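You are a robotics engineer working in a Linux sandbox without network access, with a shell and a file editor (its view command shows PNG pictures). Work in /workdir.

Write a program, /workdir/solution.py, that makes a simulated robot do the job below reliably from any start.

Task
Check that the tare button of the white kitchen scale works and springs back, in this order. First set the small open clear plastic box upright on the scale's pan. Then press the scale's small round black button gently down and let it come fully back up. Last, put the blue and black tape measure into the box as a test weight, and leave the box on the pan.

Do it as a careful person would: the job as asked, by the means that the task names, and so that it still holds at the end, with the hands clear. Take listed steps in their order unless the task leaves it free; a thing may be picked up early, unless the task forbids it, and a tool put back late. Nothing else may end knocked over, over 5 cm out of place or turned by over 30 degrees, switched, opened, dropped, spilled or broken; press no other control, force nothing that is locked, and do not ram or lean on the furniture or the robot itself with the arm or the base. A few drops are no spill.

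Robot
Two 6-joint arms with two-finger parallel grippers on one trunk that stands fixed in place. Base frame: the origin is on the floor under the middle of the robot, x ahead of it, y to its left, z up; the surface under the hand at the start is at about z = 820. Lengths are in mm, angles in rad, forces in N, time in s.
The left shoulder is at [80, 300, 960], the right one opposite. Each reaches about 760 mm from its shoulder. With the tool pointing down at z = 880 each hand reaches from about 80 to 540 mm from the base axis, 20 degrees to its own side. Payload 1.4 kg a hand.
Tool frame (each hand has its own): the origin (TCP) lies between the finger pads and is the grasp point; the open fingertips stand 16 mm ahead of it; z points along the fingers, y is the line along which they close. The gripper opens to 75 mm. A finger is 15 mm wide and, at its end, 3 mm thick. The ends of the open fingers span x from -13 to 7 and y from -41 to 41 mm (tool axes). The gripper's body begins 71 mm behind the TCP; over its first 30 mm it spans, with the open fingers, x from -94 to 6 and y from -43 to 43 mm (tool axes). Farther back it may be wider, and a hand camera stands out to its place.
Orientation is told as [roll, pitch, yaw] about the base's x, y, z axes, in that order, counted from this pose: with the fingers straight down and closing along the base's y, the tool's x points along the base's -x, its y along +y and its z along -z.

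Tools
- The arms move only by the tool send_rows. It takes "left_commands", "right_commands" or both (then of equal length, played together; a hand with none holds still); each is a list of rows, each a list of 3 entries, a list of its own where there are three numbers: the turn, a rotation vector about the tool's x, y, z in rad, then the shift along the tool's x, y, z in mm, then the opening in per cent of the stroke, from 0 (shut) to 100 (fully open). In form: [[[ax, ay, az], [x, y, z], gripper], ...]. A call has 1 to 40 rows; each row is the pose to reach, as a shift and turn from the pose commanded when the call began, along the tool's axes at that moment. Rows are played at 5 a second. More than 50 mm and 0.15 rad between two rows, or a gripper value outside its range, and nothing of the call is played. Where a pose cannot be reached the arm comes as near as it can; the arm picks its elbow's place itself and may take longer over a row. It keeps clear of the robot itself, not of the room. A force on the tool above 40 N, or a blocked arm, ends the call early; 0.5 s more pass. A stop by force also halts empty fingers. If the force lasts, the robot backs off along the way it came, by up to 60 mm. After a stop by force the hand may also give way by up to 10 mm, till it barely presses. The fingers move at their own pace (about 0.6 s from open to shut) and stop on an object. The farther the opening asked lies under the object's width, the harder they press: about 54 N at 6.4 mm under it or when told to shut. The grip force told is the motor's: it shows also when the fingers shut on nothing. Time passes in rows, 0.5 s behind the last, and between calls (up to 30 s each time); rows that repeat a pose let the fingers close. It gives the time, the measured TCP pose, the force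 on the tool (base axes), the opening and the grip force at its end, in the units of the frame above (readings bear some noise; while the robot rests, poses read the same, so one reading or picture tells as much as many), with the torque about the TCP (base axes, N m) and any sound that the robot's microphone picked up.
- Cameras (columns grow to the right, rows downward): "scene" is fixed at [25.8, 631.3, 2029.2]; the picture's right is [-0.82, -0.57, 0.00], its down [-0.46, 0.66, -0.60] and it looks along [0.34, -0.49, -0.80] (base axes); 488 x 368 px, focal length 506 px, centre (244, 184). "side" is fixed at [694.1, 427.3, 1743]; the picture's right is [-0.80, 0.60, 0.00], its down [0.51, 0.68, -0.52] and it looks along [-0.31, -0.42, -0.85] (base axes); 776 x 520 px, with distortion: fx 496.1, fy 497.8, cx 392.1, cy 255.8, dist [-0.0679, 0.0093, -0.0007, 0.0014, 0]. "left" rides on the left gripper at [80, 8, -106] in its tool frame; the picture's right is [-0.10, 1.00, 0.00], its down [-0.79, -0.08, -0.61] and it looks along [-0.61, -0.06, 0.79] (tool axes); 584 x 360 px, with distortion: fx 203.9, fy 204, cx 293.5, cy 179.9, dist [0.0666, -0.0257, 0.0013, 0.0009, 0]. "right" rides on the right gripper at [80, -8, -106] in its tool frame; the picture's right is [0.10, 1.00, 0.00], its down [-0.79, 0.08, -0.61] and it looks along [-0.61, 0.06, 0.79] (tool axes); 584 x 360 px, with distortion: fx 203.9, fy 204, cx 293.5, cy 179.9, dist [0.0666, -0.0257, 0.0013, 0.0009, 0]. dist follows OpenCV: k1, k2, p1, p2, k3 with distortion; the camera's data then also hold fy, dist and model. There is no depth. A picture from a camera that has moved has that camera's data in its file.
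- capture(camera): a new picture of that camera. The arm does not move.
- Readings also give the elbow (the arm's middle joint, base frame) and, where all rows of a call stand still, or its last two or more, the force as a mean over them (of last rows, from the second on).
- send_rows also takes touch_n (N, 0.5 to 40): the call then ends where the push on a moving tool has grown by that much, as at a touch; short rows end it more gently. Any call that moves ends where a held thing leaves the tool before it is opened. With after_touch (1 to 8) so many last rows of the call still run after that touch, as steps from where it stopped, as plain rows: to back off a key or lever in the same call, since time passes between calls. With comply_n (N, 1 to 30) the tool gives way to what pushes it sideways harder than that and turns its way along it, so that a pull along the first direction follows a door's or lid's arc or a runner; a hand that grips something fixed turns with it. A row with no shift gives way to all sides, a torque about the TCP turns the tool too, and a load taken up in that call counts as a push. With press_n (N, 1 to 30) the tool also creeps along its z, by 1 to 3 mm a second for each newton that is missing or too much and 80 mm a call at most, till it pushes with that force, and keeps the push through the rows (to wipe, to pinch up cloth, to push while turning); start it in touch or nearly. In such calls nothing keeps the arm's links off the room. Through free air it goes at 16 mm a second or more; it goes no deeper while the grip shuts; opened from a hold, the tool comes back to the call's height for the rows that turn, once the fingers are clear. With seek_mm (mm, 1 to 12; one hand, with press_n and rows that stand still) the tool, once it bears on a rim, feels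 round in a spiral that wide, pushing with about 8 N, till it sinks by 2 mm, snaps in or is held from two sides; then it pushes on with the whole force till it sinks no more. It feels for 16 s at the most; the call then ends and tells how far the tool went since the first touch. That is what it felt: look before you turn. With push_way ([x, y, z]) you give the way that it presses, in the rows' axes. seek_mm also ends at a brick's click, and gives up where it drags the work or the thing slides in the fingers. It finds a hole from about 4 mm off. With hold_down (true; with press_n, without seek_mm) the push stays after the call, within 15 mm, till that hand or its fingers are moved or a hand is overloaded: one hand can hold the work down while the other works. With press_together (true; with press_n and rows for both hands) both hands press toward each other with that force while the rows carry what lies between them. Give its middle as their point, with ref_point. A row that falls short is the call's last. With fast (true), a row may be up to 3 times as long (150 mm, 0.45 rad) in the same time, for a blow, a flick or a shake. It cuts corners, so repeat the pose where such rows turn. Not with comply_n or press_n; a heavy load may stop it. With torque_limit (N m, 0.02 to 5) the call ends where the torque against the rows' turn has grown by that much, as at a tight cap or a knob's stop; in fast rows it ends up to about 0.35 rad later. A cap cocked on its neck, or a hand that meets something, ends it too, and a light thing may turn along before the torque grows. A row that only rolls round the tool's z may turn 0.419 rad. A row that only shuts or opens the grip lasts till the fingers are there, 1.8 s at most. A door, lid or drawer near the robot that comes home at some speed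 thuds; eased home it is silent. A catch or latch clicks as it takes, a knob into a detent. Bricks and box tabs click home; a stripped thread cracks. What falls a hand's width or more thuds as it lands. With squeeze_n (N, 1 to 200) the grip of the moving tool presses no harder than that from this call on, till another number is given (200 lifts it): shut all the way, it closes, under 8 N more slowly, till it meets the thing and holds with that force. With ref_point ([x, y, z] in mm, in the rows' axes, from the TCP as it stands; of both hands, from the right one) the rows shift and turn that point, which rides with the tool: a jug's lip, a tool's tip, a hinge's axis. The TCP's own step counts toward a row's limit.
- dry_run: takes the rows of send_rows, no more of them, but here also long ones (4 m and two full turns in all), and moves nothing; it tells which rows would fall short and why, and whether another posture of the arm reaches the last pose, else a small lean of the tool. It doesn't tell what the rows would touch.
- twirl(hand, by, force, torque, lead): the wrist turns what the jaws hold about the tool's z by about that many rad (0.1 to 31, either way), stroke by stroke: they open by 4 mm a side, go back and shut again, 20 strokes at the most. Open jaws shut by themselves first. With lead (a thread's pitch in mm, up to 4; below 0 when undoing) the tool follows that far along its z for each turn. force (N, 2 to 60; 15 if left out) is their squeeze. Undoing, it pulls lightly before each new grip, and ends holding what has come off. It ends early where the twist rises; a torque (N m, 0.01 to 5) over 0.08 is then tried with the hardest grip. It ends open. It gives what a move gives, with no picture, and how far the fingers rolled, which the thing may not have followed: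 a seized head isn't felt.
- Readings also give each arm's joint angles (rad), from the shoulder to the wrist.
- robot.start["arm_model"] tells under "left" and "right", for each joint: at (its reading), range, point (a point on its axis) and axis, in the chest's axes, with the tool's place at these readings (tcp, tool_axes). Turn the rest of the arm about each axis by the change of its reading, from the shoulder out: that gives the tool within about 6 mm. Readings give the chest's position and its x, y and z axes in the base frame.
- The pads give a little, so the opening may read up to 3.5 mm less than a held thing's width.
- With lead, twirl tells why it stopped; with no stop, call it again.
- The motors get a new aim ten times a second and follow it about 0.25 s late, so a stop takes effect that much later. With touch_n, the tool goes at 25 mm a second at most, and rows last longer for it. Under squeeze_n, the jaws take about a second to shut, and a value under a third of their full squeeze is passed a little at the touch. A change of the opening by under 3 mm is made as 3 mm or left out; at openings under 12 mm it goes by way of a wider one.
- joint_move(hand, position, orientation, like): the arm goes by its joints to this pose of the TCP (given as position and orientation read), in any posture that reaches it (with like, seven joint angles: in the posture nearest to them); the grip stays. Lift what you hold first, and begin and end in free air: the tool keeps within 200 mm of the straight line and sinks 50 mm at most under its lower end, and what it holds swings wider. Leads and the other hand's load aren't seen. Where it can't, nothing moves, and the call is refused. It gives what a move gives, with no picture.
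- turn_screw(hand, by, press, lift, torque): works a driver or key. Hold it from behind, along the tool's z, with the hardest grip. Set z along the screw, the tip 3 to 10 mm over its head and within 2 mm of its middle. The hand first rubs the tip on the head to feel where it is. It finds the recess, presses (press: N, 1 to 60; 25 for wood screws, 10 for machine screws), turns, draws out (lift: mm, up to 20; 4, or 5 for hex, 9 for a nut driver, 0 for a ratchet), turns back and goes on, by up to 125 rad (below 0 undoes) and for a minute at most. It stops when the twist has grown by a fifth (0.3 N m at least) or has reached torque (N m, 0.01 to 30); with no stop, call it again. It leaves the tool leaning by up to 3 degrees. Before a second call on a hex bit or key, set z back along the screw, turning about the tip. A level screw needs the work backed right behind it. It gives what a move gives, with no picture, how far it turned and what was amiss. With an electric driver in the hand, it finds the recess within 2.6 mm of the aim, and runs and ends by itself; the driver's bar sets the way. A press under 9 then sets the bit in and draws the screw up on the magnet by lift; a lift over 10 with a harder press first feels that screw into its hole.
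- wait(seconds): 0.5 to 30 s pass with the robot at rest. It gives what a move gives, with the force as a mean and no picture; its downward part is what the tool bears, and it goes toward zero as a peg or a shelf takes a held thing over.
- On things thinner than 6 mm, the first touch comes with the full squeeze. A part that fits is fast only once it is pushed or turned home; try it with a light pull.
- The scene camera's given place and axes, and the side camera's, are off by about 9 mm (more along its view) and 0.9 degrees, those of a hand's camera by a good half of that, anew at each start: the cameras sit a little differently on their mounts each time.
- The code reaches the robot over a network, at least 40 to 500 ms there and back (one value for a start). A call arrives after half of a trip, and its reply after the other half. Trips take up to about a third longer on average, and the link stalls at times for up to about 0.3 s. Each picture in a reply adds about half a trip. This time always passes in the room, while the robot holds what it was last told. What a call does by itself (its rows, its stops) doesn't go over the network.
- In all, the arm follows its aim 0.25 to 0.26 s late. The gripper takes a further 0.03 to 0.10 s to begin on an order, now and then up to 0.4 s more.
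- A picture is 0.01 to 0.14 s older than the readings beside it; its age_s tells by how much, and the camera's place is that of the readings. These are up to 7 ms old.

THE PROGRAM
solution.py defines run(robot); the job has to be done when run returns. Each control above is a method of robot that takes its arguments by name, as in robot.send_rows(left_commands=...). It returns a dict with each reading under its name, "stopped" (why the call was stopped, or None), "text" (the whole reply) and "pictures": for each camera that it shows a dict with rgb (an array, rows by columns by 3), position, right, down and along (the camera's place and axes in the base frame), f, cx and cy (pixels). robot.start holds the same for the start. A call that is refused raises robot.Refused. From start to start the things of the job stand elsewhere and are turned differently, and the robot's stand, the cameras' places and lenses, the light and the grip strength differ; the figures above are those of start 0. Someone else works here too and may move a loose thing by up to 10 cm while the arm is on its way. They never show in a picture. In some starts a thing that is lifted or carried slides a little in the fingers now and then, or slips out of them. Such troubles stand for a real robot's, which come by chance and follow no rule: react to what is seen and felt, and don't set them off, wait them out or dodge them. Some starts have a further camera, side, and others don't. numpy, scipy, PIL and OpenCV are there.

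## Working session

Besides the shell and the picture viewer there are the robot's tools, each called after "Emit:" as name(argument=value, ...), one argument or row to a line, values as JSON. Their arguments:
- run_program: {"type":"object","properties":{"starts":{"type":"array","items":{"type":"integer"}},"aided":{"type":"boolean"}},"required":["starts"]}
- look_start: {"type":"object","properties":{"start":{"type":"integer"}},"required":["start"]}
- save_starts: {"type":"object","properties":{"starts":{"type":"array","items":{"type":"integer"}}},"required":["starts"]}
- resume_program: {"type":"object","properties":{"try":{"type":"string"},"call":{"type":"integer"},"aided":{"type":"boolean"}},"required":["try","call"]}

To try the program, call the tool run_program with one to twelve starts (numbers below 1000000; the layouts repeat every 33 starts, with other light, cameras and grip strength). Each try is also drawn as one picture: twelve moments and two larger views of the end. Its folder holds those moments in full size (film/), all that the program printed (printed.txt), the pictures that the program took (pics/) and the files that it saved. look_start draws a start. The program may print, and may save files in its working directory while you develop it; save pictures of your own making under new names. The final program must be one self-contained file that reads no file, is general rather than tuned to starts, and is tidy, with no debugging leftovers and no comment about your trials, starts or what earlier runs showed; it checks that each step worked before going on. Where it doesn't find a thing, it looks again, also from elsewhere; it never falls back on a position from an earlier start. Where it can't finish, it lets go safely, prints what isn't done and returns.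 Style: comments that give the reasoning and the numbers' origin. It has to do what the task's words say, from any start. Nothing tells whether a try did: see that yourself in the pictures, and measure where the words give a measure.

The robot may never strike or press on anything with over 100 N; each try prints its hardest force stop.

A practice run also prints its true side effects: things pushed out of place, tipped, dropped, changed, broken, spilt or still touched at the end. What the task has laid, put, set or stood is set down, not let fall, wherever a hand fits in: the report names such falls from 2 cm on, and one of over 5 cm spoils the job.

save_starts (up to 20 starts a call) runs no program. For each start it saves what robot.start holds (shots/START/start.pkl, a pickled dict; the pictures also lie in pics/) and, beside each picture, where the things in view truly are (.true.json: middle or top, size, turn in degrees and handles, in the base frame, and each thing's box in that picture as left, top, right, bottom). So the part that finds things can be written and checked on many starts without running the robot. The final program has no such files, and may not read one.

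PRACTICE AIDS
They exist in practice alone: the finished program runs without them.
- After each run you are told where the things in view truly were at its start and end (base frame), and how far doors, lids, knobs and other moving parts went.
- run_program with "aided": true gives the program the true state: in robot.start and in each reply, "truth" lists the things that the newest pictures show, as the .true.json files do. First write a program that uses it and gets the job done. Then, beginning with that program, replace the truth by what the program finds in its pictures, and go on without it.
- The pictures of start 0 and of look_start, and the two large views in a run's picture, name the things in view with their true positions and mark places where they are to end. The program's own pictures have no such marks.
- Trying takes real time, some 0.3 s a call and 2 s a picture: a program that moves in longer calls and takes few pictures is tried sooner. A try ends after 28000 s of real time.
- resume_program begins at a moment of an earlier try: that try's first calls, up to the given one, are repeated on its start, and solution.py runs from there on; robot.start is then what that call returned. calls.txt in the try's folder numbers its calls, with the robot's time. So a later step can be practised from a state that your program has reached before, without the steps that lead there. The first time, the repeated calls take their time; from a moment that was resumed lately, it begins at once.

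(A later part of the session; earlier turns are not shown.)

```bash
cd /workdir/dev; cat parts/50_plans.py parts/60_rig.py parts/65_load.py
```

```text
# ---------------------------------------------------------------- plans
# Pointing straight down a hand reaches some 450 mm from its shoulder, and each
# 10 degrees of tilt add 45 mm. So grips and placings are chosen by search, by a
# cost in which 1 stands for "noticeably worse".

CLUTTER = 150.0   # what stands about on the top is lower than this
PASS = 18.0       # empty fingertips pass this far above a thing
CARRY_GAP = 28.0  # the arm may sag by a centimetre, and a thing slide by a little more
RISE = 75.0       # room to go straight up from a grip: the deepest one, and PASS, and a way in
HOPELESS = 60.0   # dearer than any plan that can be carried out
TILTS = deg(np.arange(-10, 66, 5))

# entry, aimed and held are tool poses in the thing's frame: where the hand comes
# down, where its fingers shut, and how they then hold the thing. The openings
# are those on the way in, as read while they hold, and just enough to come free.
Grips = collections.namedtuple("Grips", "entry aimed held cost way_in width let_go")
Plan = collections.namedtuple("Plan", "cost hand grips entry tool held goal")
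NO_PLAN = Plan(np.inf, *[None] * 6)


def reach_cost(hand, tools, rise):
    """Cost of standing at tool poses and of going straight up from them."""
    room = np.minimum(*(joint_room(inverse(hand, shift(0, 0, z) @ tools)) for z in (-5, rise)))
    return tight_cost(room, 0.05, 0.35)


def tight_cost(room, least, ample):
    return np.where(room > least, 2 * (np.maximum(ample - room, 0) / (ample - least)) ** 2, np.inf)


def overhang_cost(points, edge):
    """Cost of low parts of the hand that reach out past x = edge, where other things may stand."""
    return (np.minimum(points[..., 0] - edge, TABLE + CLUTTER - points[..., 2]).max(-1).clip(0) / 25) ** 2


def cheapest(cost, count):
    """Indices of the lowest finite costs."""
    return np.unravel_index(np.argsort(cost, axis=None)[:min(np.isfinite(cost).sum(), count)], cost.shape)


def top_of(thing, T):
    return apply(T, POINTS[thing])[..., 2].max(-1)


def above(tool, height):
    """The tool raised until its fingertips are at this height."""
    return shift(0, 0, height - apply(tool, finger(1, 0))[:, 2].min()) @ tool


def hover(tool):
    """A little higher and drawn back, so that the hand's camera has the place in full view."""
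    return shift(*(15 * UP - 75 * tool[:3, 2] * [1, 1, 0])) @ tool


def box_grips():
    """Pinches of a wall, square to its slope. Deep ones outlast a slide in the fingers."""
    wall, along, flip, tilt, depth = grid(np.arange(4), np.linspace(-1, 1, 5), [0, np.pi], TILTS, [16, 26])
    axis = 1 - wall % 2
    z = BOX_HEIGHT - depth
    out = np.choose(axis, box_wall(z)[:2])
    slope = np.arctan2((BOX_TOP - BOX_FOOT)[axis], BOX_HEIGHT)
    # A tilted finger lies across the wall from its tip, 16 mm ahead of the TCP, to where it passes the rim.
    run = (depth + 14) * np.tan(tilt)
    straight = (BOX_TOP - BOX_TOP[2])[1 - axis] - 10 - np.abs(run) / 2
    x = along * straight.clip(0) + np.cos(flip) * (run / 2 - 11 * np.tan(tilt))
    grips = turn(2, wall * np.pi / 2) @ shift(x, out, z) @ turn(0, -slope) @ turn(2, flip) @ pointing(tilt)
    cost = 0.3 * (1 - axis) + 0.3 * along ** 2 + ((tilt - deg(25)) / deg(35)) ** 2 + (26 - depth) / 10
    return Grips(grips, grips, grips, cost, 50, 6, 26)


def standing_grips():
    """Grips of both faces, with the tips near the hub. Fingers that come in askew right the case between them."""
    flip, tilt, side, deeper = grid([0, np.pi], TILTS, deg(np.arange(-30, 31, 10)), [0, 8])
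    at = shift(*TAPE_HUB) @ turn(2, flip)
    held = at @ shift(0, 0, 30 - deeper - 16 * np.cos(tilt)) @ pointing(tilt)
    cost = (side / deg(14)) ** 2 + ((tilt - deg(20)) / deg(40)) ** 2 + (8 - deeper) / 16
    aimed = at @ turn(0, side) @ inv(at) @ held
    return Grips(aimed, aimed, held, cost, STROKE, 32, 42)


def lying_grips():
    """Grips across the hub of a tape measure that has toppled, with the tips low beside it.

    From end to end it is only 3 mm narrower than the open fingers. So they come
    down beside its round top where there is room, and that centres it as they slide in.
    """
    quarter, tilt, side, tips, lead = grid(np.arange(4), TILTS, deg([-7, 0, 7]), [10, 15], [0, 20, 38])
    ends = quarter % 2
    held = placed(0, 0, tips - TAPE_HALF + 16 * np.cos(tilt), quarter * np.pi / 2) @ pointing(tilt, side)
    cost = (((tilt - deg(15)) / deg(35)) ** 2 + (side / deg(7)) ** 2 + (tips - 10) / 5
            + np.where(ends, 3 * (1 - lead / 38) ** 2, np.where(lead, np.inf, 0)))
    held = inv(LYING) @ held
    return Grips(shift(0, 0, lead) @ held, held, held, cost, STROKE, 68, STROKE)


GRIPS = {"box": box_grips(), "standing": standing_grips(), "lying": lying_grips()}


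def stance(thing, T):
    return "box" if thing == "box" else "standing" if lean_of(T) < deg(45) else "lying"


def box_goals(things):
    """The box on the pan, turned any way, and off its middle only where the arm needs it.

    The cost includes that of then bringing the tape measure into it.
    """
    pan = things["scale"] @ shift(*PAN)
    yaws = deg(np.arange(0, 180, 10))
    x, y, flip, k = grid([0, -10], [-10, 0, 10], [0, np.pi], np.arange(len(yaws)))
    cost = (x ** 2 + y ** 2) / 10 ** 2
    cost += np.minimum([plan_move("tape", {**things, "box": pan @ turn(2, yaw)}).cost for yaw in yaws], HOPELESS)[k]
    return pan @ placed(x, y, 0, flip + yaws[k]), cost


def standing_goals(things):
    """The tape measure in the box, about in line with it. Set on a corner it rocks onto its foot."""
    x, flip, skew, pitch = grid([-30, -15, 0, 15, 30], [0, np.pi], deg([-12, -6, 0, 6, 12]), deg([-16, -8, 0, 8, 16]))
    goals = things["box"] @ resting("tape", placed(x, 0, 0, flip + skew) @ turn(1, pitch), BOX_FLOOR)
    room = gap("box", things["box"], apply(goals, POINTS["tape"])).min(-1)
    return goals, (x / 25) ** 2 + (skew / deg(12)) ** 2 + (pitch / deg(7)) ** 2 + tight_cost(room, 1, 10)


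def lying_goals(things):
    """Lying, it fits only with its ends along the box, and the tapering walls guide it over the last 8 mm."""
    steps = np.arange(-24, 25, 12)
    x, flip, roll, pitch = grid(steps, [0, np.pi], deg(steps), deg(np.arange(-32, 33, 8)))
    goals = things["box"] @ resting("tape", placed(x, 0, 0, flip) @ turn(1, pitch) @ turn(0, roll) @ LYING, BOX_FLOOR)
    room = gap("box", things["box"], apply(goals, POINTS["tape"]) + 8 * UP).min(-1)
    return goals, (x / 25) ** 2 + (roll / deg(14)) ** 2 + (pitch / deg(16)) ** 2 + tight_cost(room, -3, 0)


GOALS = {"box": box_goals, "standing": standing_goals, "lying": lying_goals}


def plan_move(thing, things, goals=None):
    """The cheapest way to take a thing and bring it to its place, or to one of these goals with their costs."""
    at = things[thing]
    grips, goals = GRIPS[stance(thing, at)], goals or GOALS[stance(thing, at)](things)
    tools = at @ np.stack([grips.entry, grips.aimed])
    points = apply(tools, hand_points(grips.way_in))
    cost = grips.cost + np.max(tight_cost(clearance(points, others(things, thing)), 3, 22)
                               + overhang_cost(points, apply(at, POINTS[thing])[:, 0].max()), 0)
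    cost += tight_cost(gap(thing, at, points[0]).min(-1), 2, 8)
    return min((plan_placing(thing, things, hand, grips, cost + reach_cost(hand, tools, RISE).max(0), goals)
                for hand in HANDS), key=lambda plan: plan.cost)


def plan_regrip(things):
    """A move of the tape measure to beside the scale, turned so that a new grip gets it into the box."""
    x, y, yaw = grid([-75, -15], [-160, 160], deg(np.arange(0, 360, 30)))
    spots = things["scale"] @ placed(x, y, 0, yaw) @ (LYING if stance("tape", things["tape"]) == "lying" else np.eye(4))
    cost = np.array([plan_move("tape", {**things, "tape": T}).cost for T in resting("tape", spots, TABLE)])
    cost += apart(spots, things["tape"]) / 100
    # Set on an edge, it settles flat.
    a, b = deg([[0, -10, 10, 0, 0], [0, 0, 0, -10, 10]])
    hubs = shift(*middle("tape", spots).T)[:, None]
    goals = resting("tape", hubs @ turn(0, a) @ turn(1, b) @ inv(hubs) @ spots[:, None], TABLE)
    return plan_move("tape", things, (goals.reshape(-1, 4, 4), (cost[:, None] + 2 * (a != b)).ravel()))


def plans_to_fill(things):
    """Moves that lead to the tape measure being in the box, the most direct first, each with the thing to be moved."""
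    yield "tape", plan_move("tape", things)
    yield "tape", plan_regrip(things)
    yield "box", plan_move("box", things)
    yield "tape", plan_regrip({**things, "box": things["box"] @ turn(2, np.pi / 2)})  # the box is then turned next


def plan_placing(thing, things, hand, grips, cost, goals):
    """The cheapest pair of one of the grips, at these costs, and one of the goals."""
    usable, = cheapest(cost, 200)
    goals, goal_cost = (part[np.isfinite(goals[1])] for part in goals)
    puts = goals @ grips.held[usable, None]
    spin = np.arccos(np.clip((goals[:, :3, :3] * things[thing][:3, :3]).sum((1, 2)) / 2 - 0.5, -1, 1))
    rise = RISE if thing == "box" else BOX_HEIGHT + CARRY_GAP
    cost = cost[usable, None] + goal_cost + (spin / deg(120)) ** 2 + reach_cost(hand, puts, rise)
    i, j = cheapest(cost, 500)
    room = clearance(apply(puts[i, j], hand_points(grips.let_go)), others(things, thing))
    cost = cost[i, j] + tight_cost(room, 0, 20 if thing == "box" else 7)
    for k in cheapest(cost, 20)[0]:
        grip = usable[i[k]]
        plan = Plan(cost[k], hand, grips, things[thing] @ grips.entry[grip], things[thing] @ grips.aimed[grip],
                    grips.held[grip], goals[j[k]])
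        joints = inverse(hand, carry_way(thing, things, plan) @ plan.held)
        if joint_room(joints).min() > 0 and np.abs(np.diff(joints, axis=0)).max(initial=0) < 1:
            return plan
    return NO_PLAN


def carry_way(thing, things, plan):
    """The thing's poses, 20 mm apart, from above its place to above its goal, no higher than is needed.

    Other things stand behind the scale, so it is first drawn in to the goal's
    distance, and turned only then.
    """
    start = plan.tool @ inv(plan.held)
    a, b = start[:3, 3], plan.goal[:3, 3]
    corner = np.array([min(a[0], b[0]), a[1], a[2]])
    way = [pose(start[:3, :3], p) for p in np.linspace(a, corner, int((a[0] - corner[0]) / 20) + 1)]
    spin = six(inv(start) @ plan.goal) * [0, 0, 0, 1, 1, 1]
    steps = int(max(np.linalg.norm(b - corner) / 20, np.linalg.norm(spin) / 0.1)) + 1
    shares = np.linspace(0, 1, steps + 1)[1:]
    way += [pose((start @ nudge(spin * s))[:3, :3], corner + (b - corner) * s) for s in shares]
    way = within_reach(plan.hand, np.array(way) @ plan.held) @ inv(plan.held)
    points = apply(way, POINTS[thing]) * [1, 1, 0]
    floor = np.full(len(way), TABLE)
    for name, T in others(things, thing).items():
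        if name == "tape" and in_box(T, start):
            continue  # it rides along
        near = gap(name, T, points + UP * (middle(name, T)[2] - 5)).min(-1) < 30
        floor[near] = np.maximum(floor[near], top_of(name, T))
    # It rises in good time, by 20 mm a step, and stays up.
    index = np.arange(len(way))
    floor = (floor - 20 * (index - index[:, None]).clip(0)).max(1)
    return resting(thing, way, floor + CARRY_GAP)


def within_reach(hand, tools):
    """Tilts each tool outward about its TCP, as far as the elbow needs it."""
    out = tools[:, :3, 3] - shoulder(hand)
    at = placed(*tools[:, :3, 3].T, np.arctan2(out[:, 1], out[:, 0]))
    tilted = at @ turn(1, -deg(np.arange(30)))[:, None] @ inv(at) @ tools
    bent = inverse(hand, tilted)[..., 2] > FOREARM_BEND + 0.25
    return tilted[bent.argmax(0), np.arange(len(tools))]


FINGERTIP = np.array([5.0, 0.0, 15.5])  # the corner of the shut fingers that is lowest when they are tilted


def plan_press(things):
    """The hand and its pose with the fingertip on the button, well clear of the box."""
    button = apply(things["scale"], BUTTON[None])[0]
    swing, tilt = grid(deg(np.arange(-45, 46, 15)), TILTS)
    options = []
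    for hand in HANDS:
        to = button - shoulder(hand)
        tools = placed(*button, np.arctan2(to[1], to[0]) + swing) @ pointing(tilt) @ shift(*-FINGERTIP)
        cost = (reach_cost(hand, tools, RISE) + ((tilt - deg(20)) / deg(25)) ** 2 + (swing / deg(45)) ** 2
                + tight_cost(clearance(apply(tools, hand_points(0)), others(things, "scale")), 8, 20))
        options.append(NO_PLAN._replace(cost=cost.min(), hand=hand, tool=tools[cost.argmin()]))
    return min(options, key=lambda plan: plan.cost)


# ---------------------------------------------------------------- moving and looking
# All poses and postures outside this class are true ones, in the calibrated frame.

PARKED = np.array([-0.9, 0.0, 1.63, 1.28, np.pi / 2, 0.0])  # high and swung out, clear of the top
BRISK, STEADY, SLOW = 30.0, 18.0, 6.0                        # mm a row
MAX_ROWS = 40


class Rig:
    def __init__(self, robot):
        self.robot, self.now = robot, robot.start
        self.first = {name: View(name, picture) for name, picture in robot.start["pictures"].items()}
        self.fixed = [name for name in self.first if name not in HANDS]
        self.cal = Calibration({name: inv(read_pose(self.now, name)) @ view.T if name in HANDS else view.T
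                                for name, view in self.first.items()})
        self.opening = dict.fromkeys(HANDS, STROKE)  # as ordered

    def joints(self, hand):
        return inverse(hand, read_pose(self.now, hand))

    def posture(self, hand):
        return self.joints(hand) + self.cal.offsets(hand)

    def tool(self, hand):
        return forward(hand, self.posture(hand))

    def width(self, hand):
        return self.now[hand + "_gripper_width"]

    def send(self, hand, steps, **options):
        """Plays rows of six numbers, shift first. Any early stop is a setback."""
        rows = [[step[3:].tolist(), step[:3].tolist(), 100 * self.opening[hand] / STROKE] for step in steps]
        try:
            self.now = self.robot.send_rows(**{hand + "_commands": rows}, **options)
        except self.robot.Refused as reason:
            raise Setback(f"a move of the {hand} arm was refused: {reason}") from reason
        if self.now["stopped"]:
            raise Setback(f"the {hand} arm stopped: {self.now['stopped']}")

    def edge(self, hand, step):
        """Shifts the pose commanded by a small step in the base frame, and rests there to feel the force."""
        row = np.r_[self.tool(hand)[:3, :3].T @ step, 0, 0, 0]
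        self.send(hand, [row / 2] + [row] * 4)

    def follow(self, hand, postures, pace):
        """Goes through postures at an even pace, easing in and out.

        Rows count from the pose commanded, and are reckoned from the pose read.
        So the lag that the soft joints have now is made up for, and a move that
        turns back on the last one ends short of its goal, not beyond it.
        """
        corners = np.vstack([self.posture(hand), postures]) - self.cal.offsets(hand)
        path = np.vstack([np.linspace(a, b, 10, endpoint=False) for a, b in zip(corners, corners[1:])] + [corners[-1:]])
        tools = forward(hand, path)
        steps = six(inv(tools[:-1]) @ tools[1:])
        # A turn of 1 rad counts as 270 mm, which keeps a brisk row under 0.15 rad.
        sizes = np.maximum(np.linalg.norm(steps[:, :3], axis=1), 270 * np.linalg.norm(steps[:, 3:], axis=1))
        length = np.r_[0, sizes.cumsum()]
        gains = np.r_[0.3, 0.6, np.ones(int(length[-1] / pace)), 0.6, 0.3]
        marks = np.r_[gains.cumsum() / gains.sum(), 1] * length[-1]
        aims = forward(hand, np.transpose([np.interp(marks, length, joint) for joint in path.T]))
        for part in np.array_split(aims, -(-len(aims) // MAX_ROWS)):
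            self.send(hand, six(inv(read_pose(self.now, hand)) @ part))

    def straight(self, hand, goal, pace):
        here = self.tool(hand)
        shares = np.linspace(0, 1, int(apart(here, goal) / 15) + 2)[1:]
        self.follow(hand, inverse(hand, between(here, goal, shares)), pace)

    def settle(self, hand, goal, tolerance=2.0):
        """Makes up for the joints' friction."""
        for _ in range(3):
            if apart(self.tool(hand), goal) > tolerance:
                self.straight(hand, goal, SLOW)

    def lift(self, hand, height):
        """Goes straight up, if the TCP is lower than this. Friction swallows up to 30 mm of the first move."""
        goal = shift(0, 0, height - self.tool(hand)[2, 3]) @ self.tool(hand)
        for _ in range(4):
            if self.tool(hand)[2, 3] < height - 6:
                self.straight(hand, goal, 1.5 * SLOW)

    def lower(self, hand, goal):
        """Goes down to a goal by short moves until it is there or something bears it. Gives the height left.

        The arm yields by 2 to 6 mm for each newton, so a touch shows less in the
        force than in moves that fall short. What they have wound up is taken
        back, or the hand would dive as soon as it lets go.
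        """
        behind, slack = 0.0, 50.0  # at first the joints' friction has to be overcome
        for _ in range(25):
            here = self.tool(hand)
            if here[2, 3] < goal[2, 3] + 2 or behind > slack:
                break
            aim, = between(here, goal, [min(1, 14 / apart(here, goal))])
            self.straight(hand, aim, SLOW)
            asked, made = here[2, 3] - aim[2, 3], here[2, 3] - self.tool(hand)[2, 3]
            behind, slack = (0.0, 14.0) if made > max(0.7 * asked, 5) else (behind + asked - made, slack)
        left = self.tool(hand)[2, 3] - goal[2, 3]
        if behind > 4:
            self.edge(hand, 0.7 * min(behind, 35) * UP)
        return left

    def travel(self, hand, goal, opening=STROKE):
        """Takes the empty hand to a posture, lifted at the shoulder over all that stands on the top."""
        way = np.linspace(self.posture(hand), goal, 16)
        lifted = way - np.arange(0, 0.6, 0.02)[:, None, None] * np.eye(6)[1]
        high = apply(forward(hand, lifted), hand_points(STROKE))[..., 2].min(-1) > TABLE + CLUTTER - 5
        self.opening[hand] = opening
        self.follow(hand, np.vstack([lifted[high.argmax(0), np.arange(len(way))], goal]), BRISK)

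    def park(self, hand):
        if np.abs(self.joints(hand) - PARKED).max() > 0.1:
            self.travel(hand, PARKED + self.cal.offsets(hand))

    def grip(self, hand, opening, **options):
        self.opening[hand] = opening
        self.send(hand, np.zeros((5, 6)), **options)

    def look(self, name):
        view = View(name, self.robot.capture(camera=name)["pictures"][name])
        view.joints = self.joints(name) if name in HANDS else None
        view.T = self.cal.camera(view)
        parts = [arm_parts(hand, self.posture(hand), self.width(hand))[:3 if hand == name else None] for hand in HANDS]
        view.hide(parts[0] + parts[1], 5)
        return view

    def viewpoint(self, hand, points, before, variety):
        """A posture from which the hand's camera sees the points large and whole.

        variety is the worth of being unlike the postures before.
        """
        to = points.mean(0) - shoulder(hand)
        swing, short, z, tilt, side, roll = grid(
            deg([-24, -12, 0, 12, 24]), np.arange(60, 300, 45), [165, 195, 235],
            deg(np.arange(0, 45, 10)), deg([-22, 0, 22]), deg(np.arange(-90, 91, 30)))
        out = np.maximum(np.hypot(to[0], to[1]) - short, 260)
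        tools = (placed(*shoulder(hand)[:2], TABLE, np.arctan2(to[1], to[0]) + swing) @ shift(out, 0, z)
                 @ pointing(tilt, side) @ turn(2, roll))
        postures = inverse(hand, tools)
        lowest = apply(tools, hand_points(STROKE)[::3])[..., 2].min(-1)
        usable = (joint_room(postures) > 0.12) & (lowest > TABLE + CLUTTER - 5)
        postures, cameras = postures[usable], tools[usable] @ self.cal.mount(hand)
        lens = self.first[hand]
        lens.hide(arm_parts(hand, inverse(hand, read_pose(self.robot.start, hand)), STROKE)[:3], 5)
        room = cv2.distanceTransform(lens.free.astype(np.uint8), cv2.DIST_L2, 3)
        seen = sample(np.minimum(room, 30) / 30, lens.pixels(apply(inv(cameras), points)))
        ray = cameras[:, :3, 3] - points.mean(0)
        distance = np.linalg.norm(ray, axis=1)
        score = 4 * seen.mean(1) + seen.min(1) + 1.5 * ray[:, 2] / distance - distance / 250
        if before:
            unlike = np.linalg.norm((postures[:, None] - before) * [2, 1, 1, 1, 2, 0.8], axis=-1).min(1)
            score += variety * np.minimum(unlike, 1.5)
        return postures[score.argmax()]


class Load:
    """A thing in a hand, watched for sliding."""

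    def __init__(self, rig, thing, plan):
        self.rig, self.thing, self.plan, self.hand = rig, thing, plan, plan.hand
        self.held = plan.held
        self.width = rig.width(self.hand)

    def pose(self):
        return self.rig.tool(self.hand) @ inv(self.held)

    def gone(self):
        return self.rig.width(self.hand) < 0.7 * self.plan.grips.width

    def loose(self):
        """Whether only the fingertips still hold it, or it hangs askew."""
        T, tool = self.pose(), self.rig.tool(self.hand)
        planned = self.plan.tool @ inv(self.plan.held)
        top = middle(self.thing, T)[2] + top_of(self.thing, planned) - middle(self.thing, planned)[2]
        turned = np.linalg.norm(six(inv(self.held) @ self.plan.held)[3:])
        return above(tool, top)[2, 3] - tool[2, 3] < 14 or turned > deg(12)

    def watch(self):
        """Follows a slide, where the fingers felt one or the picture clearly shows one."""
        if self.gone():
            raise Setback(f"the {self.thing} slipped out of the fingers")
        views, T, width = [self.rig.look(self.hand)], self.pose(), self.rig.width(self.hand)
        tcp = shift(*self.rig.tool(self.hand)[:3, 3])
        swing = 0.06 if self.thing == "box" else 0.02  # a pinched wall can pivot, a gripped case hardly
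        same = refine(self.thing, views, T, [2, 2, 2, 0.015, 0.015, 0.015], tcp)
        spread = [3, 3, 7, swing, swing, 0.02]
        slid = best_of(self.thing, views, [refine(self.thing, views, shift(0, 0, -down) @ T, spread, tcp)
                                           for down in (9, 28)])[0]
        margin = 0.0 if abs(width - self.width) > 0.4 else 0.08
        if agreement(self.thing, views, slid) > agreement(self.thing, views, same) + margin:
            self.held = inv(slid) @ self.rig.tool(self.hand)
        self.width = width

    def carry(self, poses):
        """Takes it through a few poses, and makes up for the arm's sag."""
        self.rig.follow(self.hand, inverse(self.hand, poses @ self.held), STEADY)
        self.rig.lift(self.hand, (poses[-1] @ self.held)[2, 3])
        self.watch()

    def set_down(self, goal):
        """Lowers it until it rests. It may have slid less than it seemed, so the first grip sets the depth."""
        put = goal @ self.held
        slid = max(put[2, 3] - (goal @ self.plan.held)[2, 3], 0)
        return self.rig.lower(self.hand, shift(0, 0, -slid - 3) @ put) < slid + 25

    def let_go(self, height):
        """Opens the fingers and draws them straight up to this height."""
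        self.rig.grip(self.hand, self.plan.grips.let_go)
        self.rig.lift(self.hand, above(self.rig.tool(self.hand), height)[2, 3])
```

```bash
cd /workdir/dev; cat parts/70_job.py; cat p1.py r4.py r5.py
```

```text
# ---------------------------------------------------------------- the job

SQUEEZE = {"box": 35, "tape": 50}  # N: the thin wall gets less than the solid case
ON_PAN = 22.0                      # this far off the pan's middle, nine tenths of the box's floor are still on it
UNCALIBRATED = 60.0                # how far a camera may then misplace the scale: 0.9 degrees alone are 22 mm
STEPS = 16                         # three are needed; the rest are for setbacks


class Job:
    def __init__(self, robot):
        self.rig = Rig(robot)
        self.things = {}    # poses as last seen, or as expected
        self.known = set()  # seen from close by, and not touched since
        self.doubted = {}   # where each thing was expected when it last seemed to have been moved
        self.wide = []      # pictures of the whole top
        self.close = {"box": [], "tape": []}  # the pictures of each thing that may have led to a setback
        self.clicks = 0
        self.tared = False

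    # ---- looking

    def use(self, hand):
        """Only one hand at a time is over the top."""
        for other in HANDS:
            if other != hand:
                self.rig.park(other)

    def look_at(self, hand, points, before=(), variety=0.7):
        self.use(hand)
        self.rig.travel(hand, self.rig.viewpoint(hand, points, [view.joints for view in before], variety))
        return self.rig.look(hand)

    def fixed_views(self):
        return [self.rig.look(name) for name in self.rig.fixed]

    def survey(self):
        """New pictures of the whole top: each hand's of its half, from new places, and the fixed cameras'."""
        views = []
        for hand, y in itertools.product(HANDS, (400, 230, 60)):
            patch = block((450, 700), (-SIDE[hand] * y - 90, -SIDE[hand] * y + 90), [TABLE])
            views.append(self.look_at(hand, patch, [view for view in self.wide + views if view.name == hand]))
        self.use(None)
        return views + self.fixed_views()

    def calibrate(self):
        """Finds the scale, and from seven unlike pictures of it with each hand, where the hands truly are."""
        rig, cal = self.rig, self.rig.cal
        for hand in HANDS:  # the hands start low: up first, then aside
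            rig.lift(hand, rig.tool(hand)[2, 3] + 70)
        self.use(None)
        self.wide = self.fixed_views()
        self.find_scale(self.wide)
        for hand in HANDS:
            views, misses = [], 0
            while len(cal.views(hand)) < 7:
                if len(views) == 16:
                    raise GiveUp(f"the {hand} hand's camera does not show the scale")
                views.append(self.look_at(hand, apply(cal.scales[-1], POINTS["scale"]), views, 1.5))
                fit = match_scale(views[-1], cal.scales[-1], deg(4 if cal.views(hand) else 9))
                misses = 0 if fit else misses + 1
                if fit:
                    cal.add(views[-1], fit)
                elif misses % 3 == 0:
                    self.use(None)
                    self.find_scale(views[-3:] + self.fixed_views())
            self.wide += views
        self.things["scale"] = cal.scales[-1]
        for view in self.wide:
            view.T = cal.camera(view)

    def find_scale(self, views):
        """Takes the scale to stand where the clearest of these pictures, or else of new ones, shows it."""
        cal = self.rig.cal
        for _ in range(3):
            fits = [(view, fit) for view in views if (fit := search_scale(view))]
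            for count, (view, fit) in enumerate(sorted(fits, key=lambda pair: -pair[1][2])):
                if count == 0 or same_place(standing_scale(view, fit), cal.scales[-1], UNCALIBRATED):
                    cal.add(view, fit, moved=count == 0)
            if fits:
                return
            views = self.wide = self.survey()
        raise GiveUp("the scale is not to be seen")

    def follow_scale(self, views):
        """Notes where the scale stands if it has been moved, and tells whether it has."""
        scale = self.things["scale"]
        for view in views:
            fit = match_scale(view, scale, deg(2)) or search_scale(view, around(scale, 130))
            if fit:
                seen = standing_scale(view, fit)
                if same_place(seen, scale, 10 if self.rig.cal.views(view.name) else UNCALIBRATED):
                    return False
                self.things["scale"] = seen
                return True
        return False

    def onlooker(self, thing, T):
        """The nearer hand, unless its camera would lose the clear box in the scale's glare."""
        near, far = HANDS if T[1, 3] > 0 else HANDS[::-1]
        on_white = thing == "box" and apart(T, self.things["scale"]) < SCALE_HALF[0]
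        return far if on_white and self.rig.cal.dazzled(near) and not self.rig.cal.dazzled(far) else near

    def inspect(self, thing, T):
        """Takes pairs of close pictures until one shows the thing where it was aimed at."""
        views = self.close[thing][-2:]
        for _ in range(3):
            hand = self.onlooker(thing, T)
            for _ in range(2):
                views.append(self.look_at(hand, apply(T, POINTS[thing]), [view for view in views if view.name == hand]))
            if apart(T, self.things["scale"]) < 150:
                self.follow_scale(views[-2:])
            found = locate(thing, views[-2:], around(T, 130), self.things)[0]
            if agreement(thing, views[-2:], found) < CHANCE + 0.1:
                break
            found = examine(thing, views[-2:], found, self.things)
            off = np.linalg.norm(middle(thing, found) - middle(thing, T))
            if off < 50 and recognised(thing, views[-2:], found, self.things):
                self.things[thing], self.close[thing] = found, views[-2:]
                return True
            T = found
        return False

    def find(self, thing):
        """Looks where the thing is expected, then wherever pictures of the whole top suggest it."""
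        expected = self.things.pop(thing, None)
        if expected is not None and self.inspect(thing, expected):
            return
        for attempt in range(3):
            if attempt or expected is not None:
                self.wide = self.survey()
            tried = []
            for guess in locate(thing, self.wide, WORK_AREA, self.things)[:3]:
                if all(apart(guess, T) > 60 for T in tried) and self.inspect(thing, guess):
                    return
                tried.append(guess)
        raise GiveUp(f"the {thing} is not to be seen")

    def check(self, thing, hand):
        """Makes sure that nobody has moved a thing while the hand was on its way.

        An alarm that close pictures have since proved false is not raised again.
        """
        T, views = self.things[thing], [self.rig.look(hand)]
        if thing == "scale":
            moved = self.follow_scale(self.fixed_views())
        elif thing in self.doubted and apart(self.doubted[thing], T) < 8:
            moved = False
        else:
            moved = shifted(thing, views + self.fixed_views(), T)
        if moved:
            self.doubted[thing] = T
            raise Setback(f"the {thing} seems to have been moved")

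    # ---- handling

    def take(self, thing, plan):
        rig, hand = self.rig, plan.hand
        over = above(plan.entry, top_of(thing, self.things[thing]) + PASS)
        self.use(hand)
        rig.travel(hand, inverse(hand, hover(over)), plan.grips.way_in)
        self.check(thing, hand)
        rig.straight(hand, over, STEADY)
        rig.settle(hand, over, 5)
        self.check(thing, hand)
        if rig.lower(hand, plan.entry) > 8:
            raise Setback(f"something is in the fingers' way to the {thing}")
        rig.settle(hand, plan.tool, 3)
        rig.grip(hand, 0, squeeze_n=SQUEEZE[thing])
        if not 0.7 * plan.grips.width < rig.width(hand) < plan.grips.width + 6:
            rig.grip(hand, plan.grips.way_in)
            raise Setback(f"the fingers did not shut on the {thing}")
        return Load(rig, thing, plan)

    def move(self, thing, plan):
        """Takes a thing to its goal, 40 mm at a time: one that has slipped must not be dragged along."""
        if plan is NO_PLAN:
            raise Setback(f"no hand can bring the {thing} to its place")
        way = carry_way(thing, self.things, plan)
        pieces, passed = np.split(way, np.arange(1, len(way), 2)), []
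        load = self.take(thing, plan)
        self.known -= {thing, "box"}
        if thing == "box" and not self.filled():
            self.tared = False  # an empty box that is set down anew is tared anew
        try:
            for piece in pieces:
                passed.append(piece)
                load.carry(piece)
                # Past half way, going on is the shorter way for a loose tape measure.
                if load.loose() and (thing == "box" or len(passed) < len(pieces) / 2):
                    raise Setback(f"the {thing} has slid to the fingertips")
            self.rig.settle(plan.hand, way[-1] @ load.held, 3)
            self.check("scale" if thing == "box" else "box", plan.hand)
            if not load.set_down(plan.goal):
                raise Setback(f"something is in the {thing}'s way down")
        except Setback:
            self.put_back(load, passed)
            raise
        finally:
            self.things[thing] = landed(thing, load.pose(), self.things)
            load.let_go(max(top_of(name, T) for name, T in self.things.items()) + PASS)
        self.close = {name: [] for name in self.close}

    def put_back(self, load, passed):
        """Sets a load down without harm: back where it came from, or else right where it is.

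        A loose box would tip on the way, while a loose tape measure only drops.
        """
        if not load.gone() and not (load.thing == "box" and load.loose()):
            with contextlib.suppress(Setback):
                self.rig.lift(load.hand, (passed[-1][-1] @ load.held)[2, 3])
                for piece in reversed(passed):
                    load.carry(piece[::-1])
        if not load.gone():
            points = apply(load.pose(), POINTS[load.thing])
            drop = (points[:, 2] - ground(points, others(self.things, load.thing))).min()
            load.set_down(shift(0, 0, -drop) @ load.pose())

    def press(self):
        """Presses the button with the shut fingers and lets it come up. The scale tares as it does."""
        rig, plan = self.rig, plan_press(self.things)
        if plan.cost == np.inf:
            raise GiveUp("no hand can get at the button")
        hand, waiting = plan.hand, hover(shift(0, 0, 50) @ plan.tool)
        self.use(hand)
        rig.travel(hand, inverse(hand, waiting), 0)
        self.check("box", hand)
        view = rig.look(hand)
        fit = match_scale(view, self.things["scale"], deg(3))
        if self.follow_scale([view]) or not fit:
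            raise Setback("the scale is not where it was")
        # The button is only 18 mm wide: aim at it as this camera sees it from here.
        button = apply(view.T @ inv(fit[0]), BUTTON[None])[0]
        tool = shift(*button - apply(plan.tool, FINGERTIP[None])[0]) @ plan.tool
        rig.straight(hand, shift(0, 0, 25) @ tool, STEADY)
        rig.straight(hand, shift(0, 0, 9) @ tool, SLOW / 2)
        rig.settle(hand, shift(0, 0, 9) @ tool, 1.5)
        self.clicks += self.push(hand, button)
        rig.lift(hand, tool[2, 3] + 30)
        rig.straight(hand, waiting, STEADY)
        view = rig.look(hand)
        fit = match_scale(view, self.things["scale"], deg(3))
        if fit and shows_zero(view, fit[0]):
            print("The tare button sprang back, and the display shows zero.")
        elif self.clicks >= 2:
            print("The tare button clicks, but the display is not seen to show zero.")
        else:
            raise Setback("the display does not show zero")
        self.tared = True

    def push(self, hand, button):
        """Edges down until the button is at the end of its travel; tells whether it clicked.

        Each step of 2 mm adds under 1 N. The click comes half way down, and the
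        rest of the way takes up to 3 N more.
        """
        rig, enough, clicked = self.rig, None, False
        for _ in range(45):
            off = button - apply(rig.tool(hand), FINGERTIP[None])[0]
            rig.edge(hand, np.r_[np.clip(off[:2] - np.clip(off[:2], -1.5, 1.5), -1.5, 1.5), -2.0])
            force = rig.now[hand + "_mean force"][2]
            if not clicked and "click" in rig.now.get("heard", ""):
                enough, clicked = force + 3.0, True
            elif enough is None and off[2] > -3:
                enough = force + 12.0  # far more than such a button needs, yet gentle
            if enough is not None and force > enough or off[2] > 8:
                break
        return clicked

    # ---- the order of things

    def off_pan(self):
        """How far the box is from the pan's middle; without end if it does not stand level on the scale."""
        box = inv(self.things["scale"]) @ self.things["box"]
        level = lean_of(box) < deg(4) and abs(box[2, 3] - PAN[2]) < 5
        return np.linalg.norm(box[:2, 3] - PAN[:2]) if level else np.inf

    def filled(self):
        return in_box(self.things["tape"], self.things["box"])

    def step(self):
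        """Does what is due next, by what is seen; tells whether the job is done."""
        for thing in ("box", "tape"):
            if thing not in self.known:
                self.find(thing)
                self.known.add(thing)
        if self.filled() and self.tared and self.off_pan() < 2 * ON_PAN:
            return True
        if self.off_pan() > ON_PAN:
            self.move("box", plan_move("box", self.things))
        elif not self.tared:
            self.press()
        else:
            moves = (move for move in plans_to_fill(self.things) if move[1].cost < HOPELESS)
            self.move(*next(moves, ("tape", NO_PLAN)))
        return False

    def back_off(self):
        """Takes any low hand straight up, clear of the box on the scale."""
        for hand in HANDS:
            self.rig.lift(hand, above(self.rig.tool(hand), TABLE + PAN[2] + BOX_HEIGHT + PASS)[2, 3])

    def work(self):
        self.calibrate()
        for _ in range(STEPS):
            try:
                if self.step():
                    return
            except Setback as reason:
                print(f"Looking again, because {reason}.")
                self.known.clear()
                self.back_off()
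        raise GiveUp("too many attempts have failed")

    def undone(self):
        placed_well = "box" in self.things and self.off_pan() < 2 * ON_PAN
        steps = {"the box is not on the pan": placed_well, "the button has not been pressed": self.tared,
                 "the tape measure is not in the box": {"box", "tape"} <= self.known and self.filled()}
        return "; ".join(text for text, done in steps.items() if not done)


def run(robot):
    job = Job(robot)
    try:
        job.work()
        print("Done: the box is on the pan, tared, with the tape measure in it.")
    except (GiveUp, Setback) as reason:
        print(f"Not finished, because {reason}: {job.undone()}.")
    try:
        job.back_off()
        job.use(None)
    except Setback as reason:
        print(f"The hands are not parked, because {reason}.")
from logs import *
for run in runs('*start59403','01*start3','01*start36','019_start201'):
    L=log(run); print(run,L['scales'][-1][:2,3],[np.degrees(L['error'][h][6:]) for h in HANDS])
def th(dx,dy=0):
    d=shift(dx,dy,0)
    return {'scale':d@placed(672,20,TABLE,0),'box':d@placed(636,-291,TABLE,deg(102)),'tape':d@placed(659,264,TABLE,deg(-146))}
for dx in (-10,0,10,20,30,40):
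    t=th(dx); t0=time.time(); p=plan_move('box',t); s='dx %d box %.1f'%(dx,p.cost)
    if p.goal is not None:
        s+=' goal %s tilt %.0f'%((inv(t['scale'])@p.goal)[:2,3]-PAN[:2],np.degrees(np.arccos(-(p.goal@p.held)[2,2]))); t['box']=p.goal
        s+=' press %.1f tape %.1f'%(plan_press(t).cost,plan_move('tape',t).cost)
    print(s,'%.1fs'%(time.time()-t0))
import sys,glob,json,cv2,numpy as np
np.set_printoptions(precision=2,suppress=True,linewidth=200)
src=open('sol.py').read().replace("    if agree[~marks].sum() <","    print('   rim',agree[~marks].sum(),visible[~marks].sum(),'marks',agree[marks].sum(),visible[marks].sum(),'button',shows_button(view,camera),'at',(view.T@inv(camera))[:3,3],np.degrees(yaw_of(view.T@inv(camera))))\n    if agree[~marks].sum() <")
G={}; exec(src,G); globals().update(G)
def load(f):
    p=json.load(open(f[:-4]+'.json')); p['rgb']=cv2.imread(f)[...,::-1].copy(); return p
ims=[]
for f in ('008_scene','009_side'):
    v=View(f[4:],load(f'../runs/031_start428/pics/{f}.png'))
    v.hide(arm_parts('left',PARKED,75)+arm_parts('right',PARKED,75),5)
    print(f); fit=search_scale(v); print(' ->',fit and ((v.T@inv(fit[0]))[:3,3],np.degrees(yaw_of(v.T@inv(fit[0]))),fit[2]))
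    im=cv2.resize((v.rgb*(0.6+0.4*v.free[...,None])).astype(np.uint8)[...,::-1],None,fx=2,fy=2)
    if fit:
        for p in v.edges(inv(fit[0]),scale_edges(fit[0][:3,3]))[0]: cv2.circle(im,tuple((2*p+.5).round().astype(int).tolist()),1,(0,0,255),-1)
    ims.append(im)
cv2.imwrite('/tmp/m.png',ims[0][100:500,200:900])
# search_scale on uncalibrated views of logged runs and on all saved start pictures: hits and false fits
from logs import *
def judge(v,S):
    f=search_scale(v)
    if not f: return 0
    T=standing_scale(v,f)
    if apart(T,S)<75 and abs(wrap(yaw_of(T)-yaw_of(S)))<deg(10): return 1
    print('FALSE',tag,v.name,T[:2,3],np.degrees(yaw_of(T)),f[2],flush=True); return -1
R=[]
if sys.argv[1]=='hand':
    for run in runs('019*','020*','029*'):
        L=log(run); s=truth_at(L,30)[NAMES['scale']]; S=placed(*s['centre'][:2],TABLE,0)
        for k in range(2,min(30,len(L['views'])),3):
            v=view(L,k,False); v.T=v.given; tag=(run,k)
            R.append(('calibrate' in v.rec['stack'],judge(v,S)))
else:
    for d in sorted(glob.glob('../shots/*')):
        st=pickle.load(open(d+'/start.pkl','rb')); tag=d
        tr=[t for f in glob.glob(d+'/pics/*.true.json') for t in (lambda j: j if isinstance(j,list) else j.get('things',j.get('truth')))(json.load(open(f))) if t['name']=='kitchen scale']
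        if not tr: continue
        S=placed(*tr[0]['centre'][:2],TABLE,0)
        for n in ('scene','side'):
            v=View(n,st['pictures'][n]); v.hide([p for h in HANDS for p in arm_parts(h,inverse(h,read_pose(st,h)),75)],5)
            R.append((n=='scene',judge(v,S)))
R=np.array(R)
for a in (1,0): print(sys.argv[1],a,[(R[R[:,0]==a,1]==c).sum() for c in (1,0,-1)])
```

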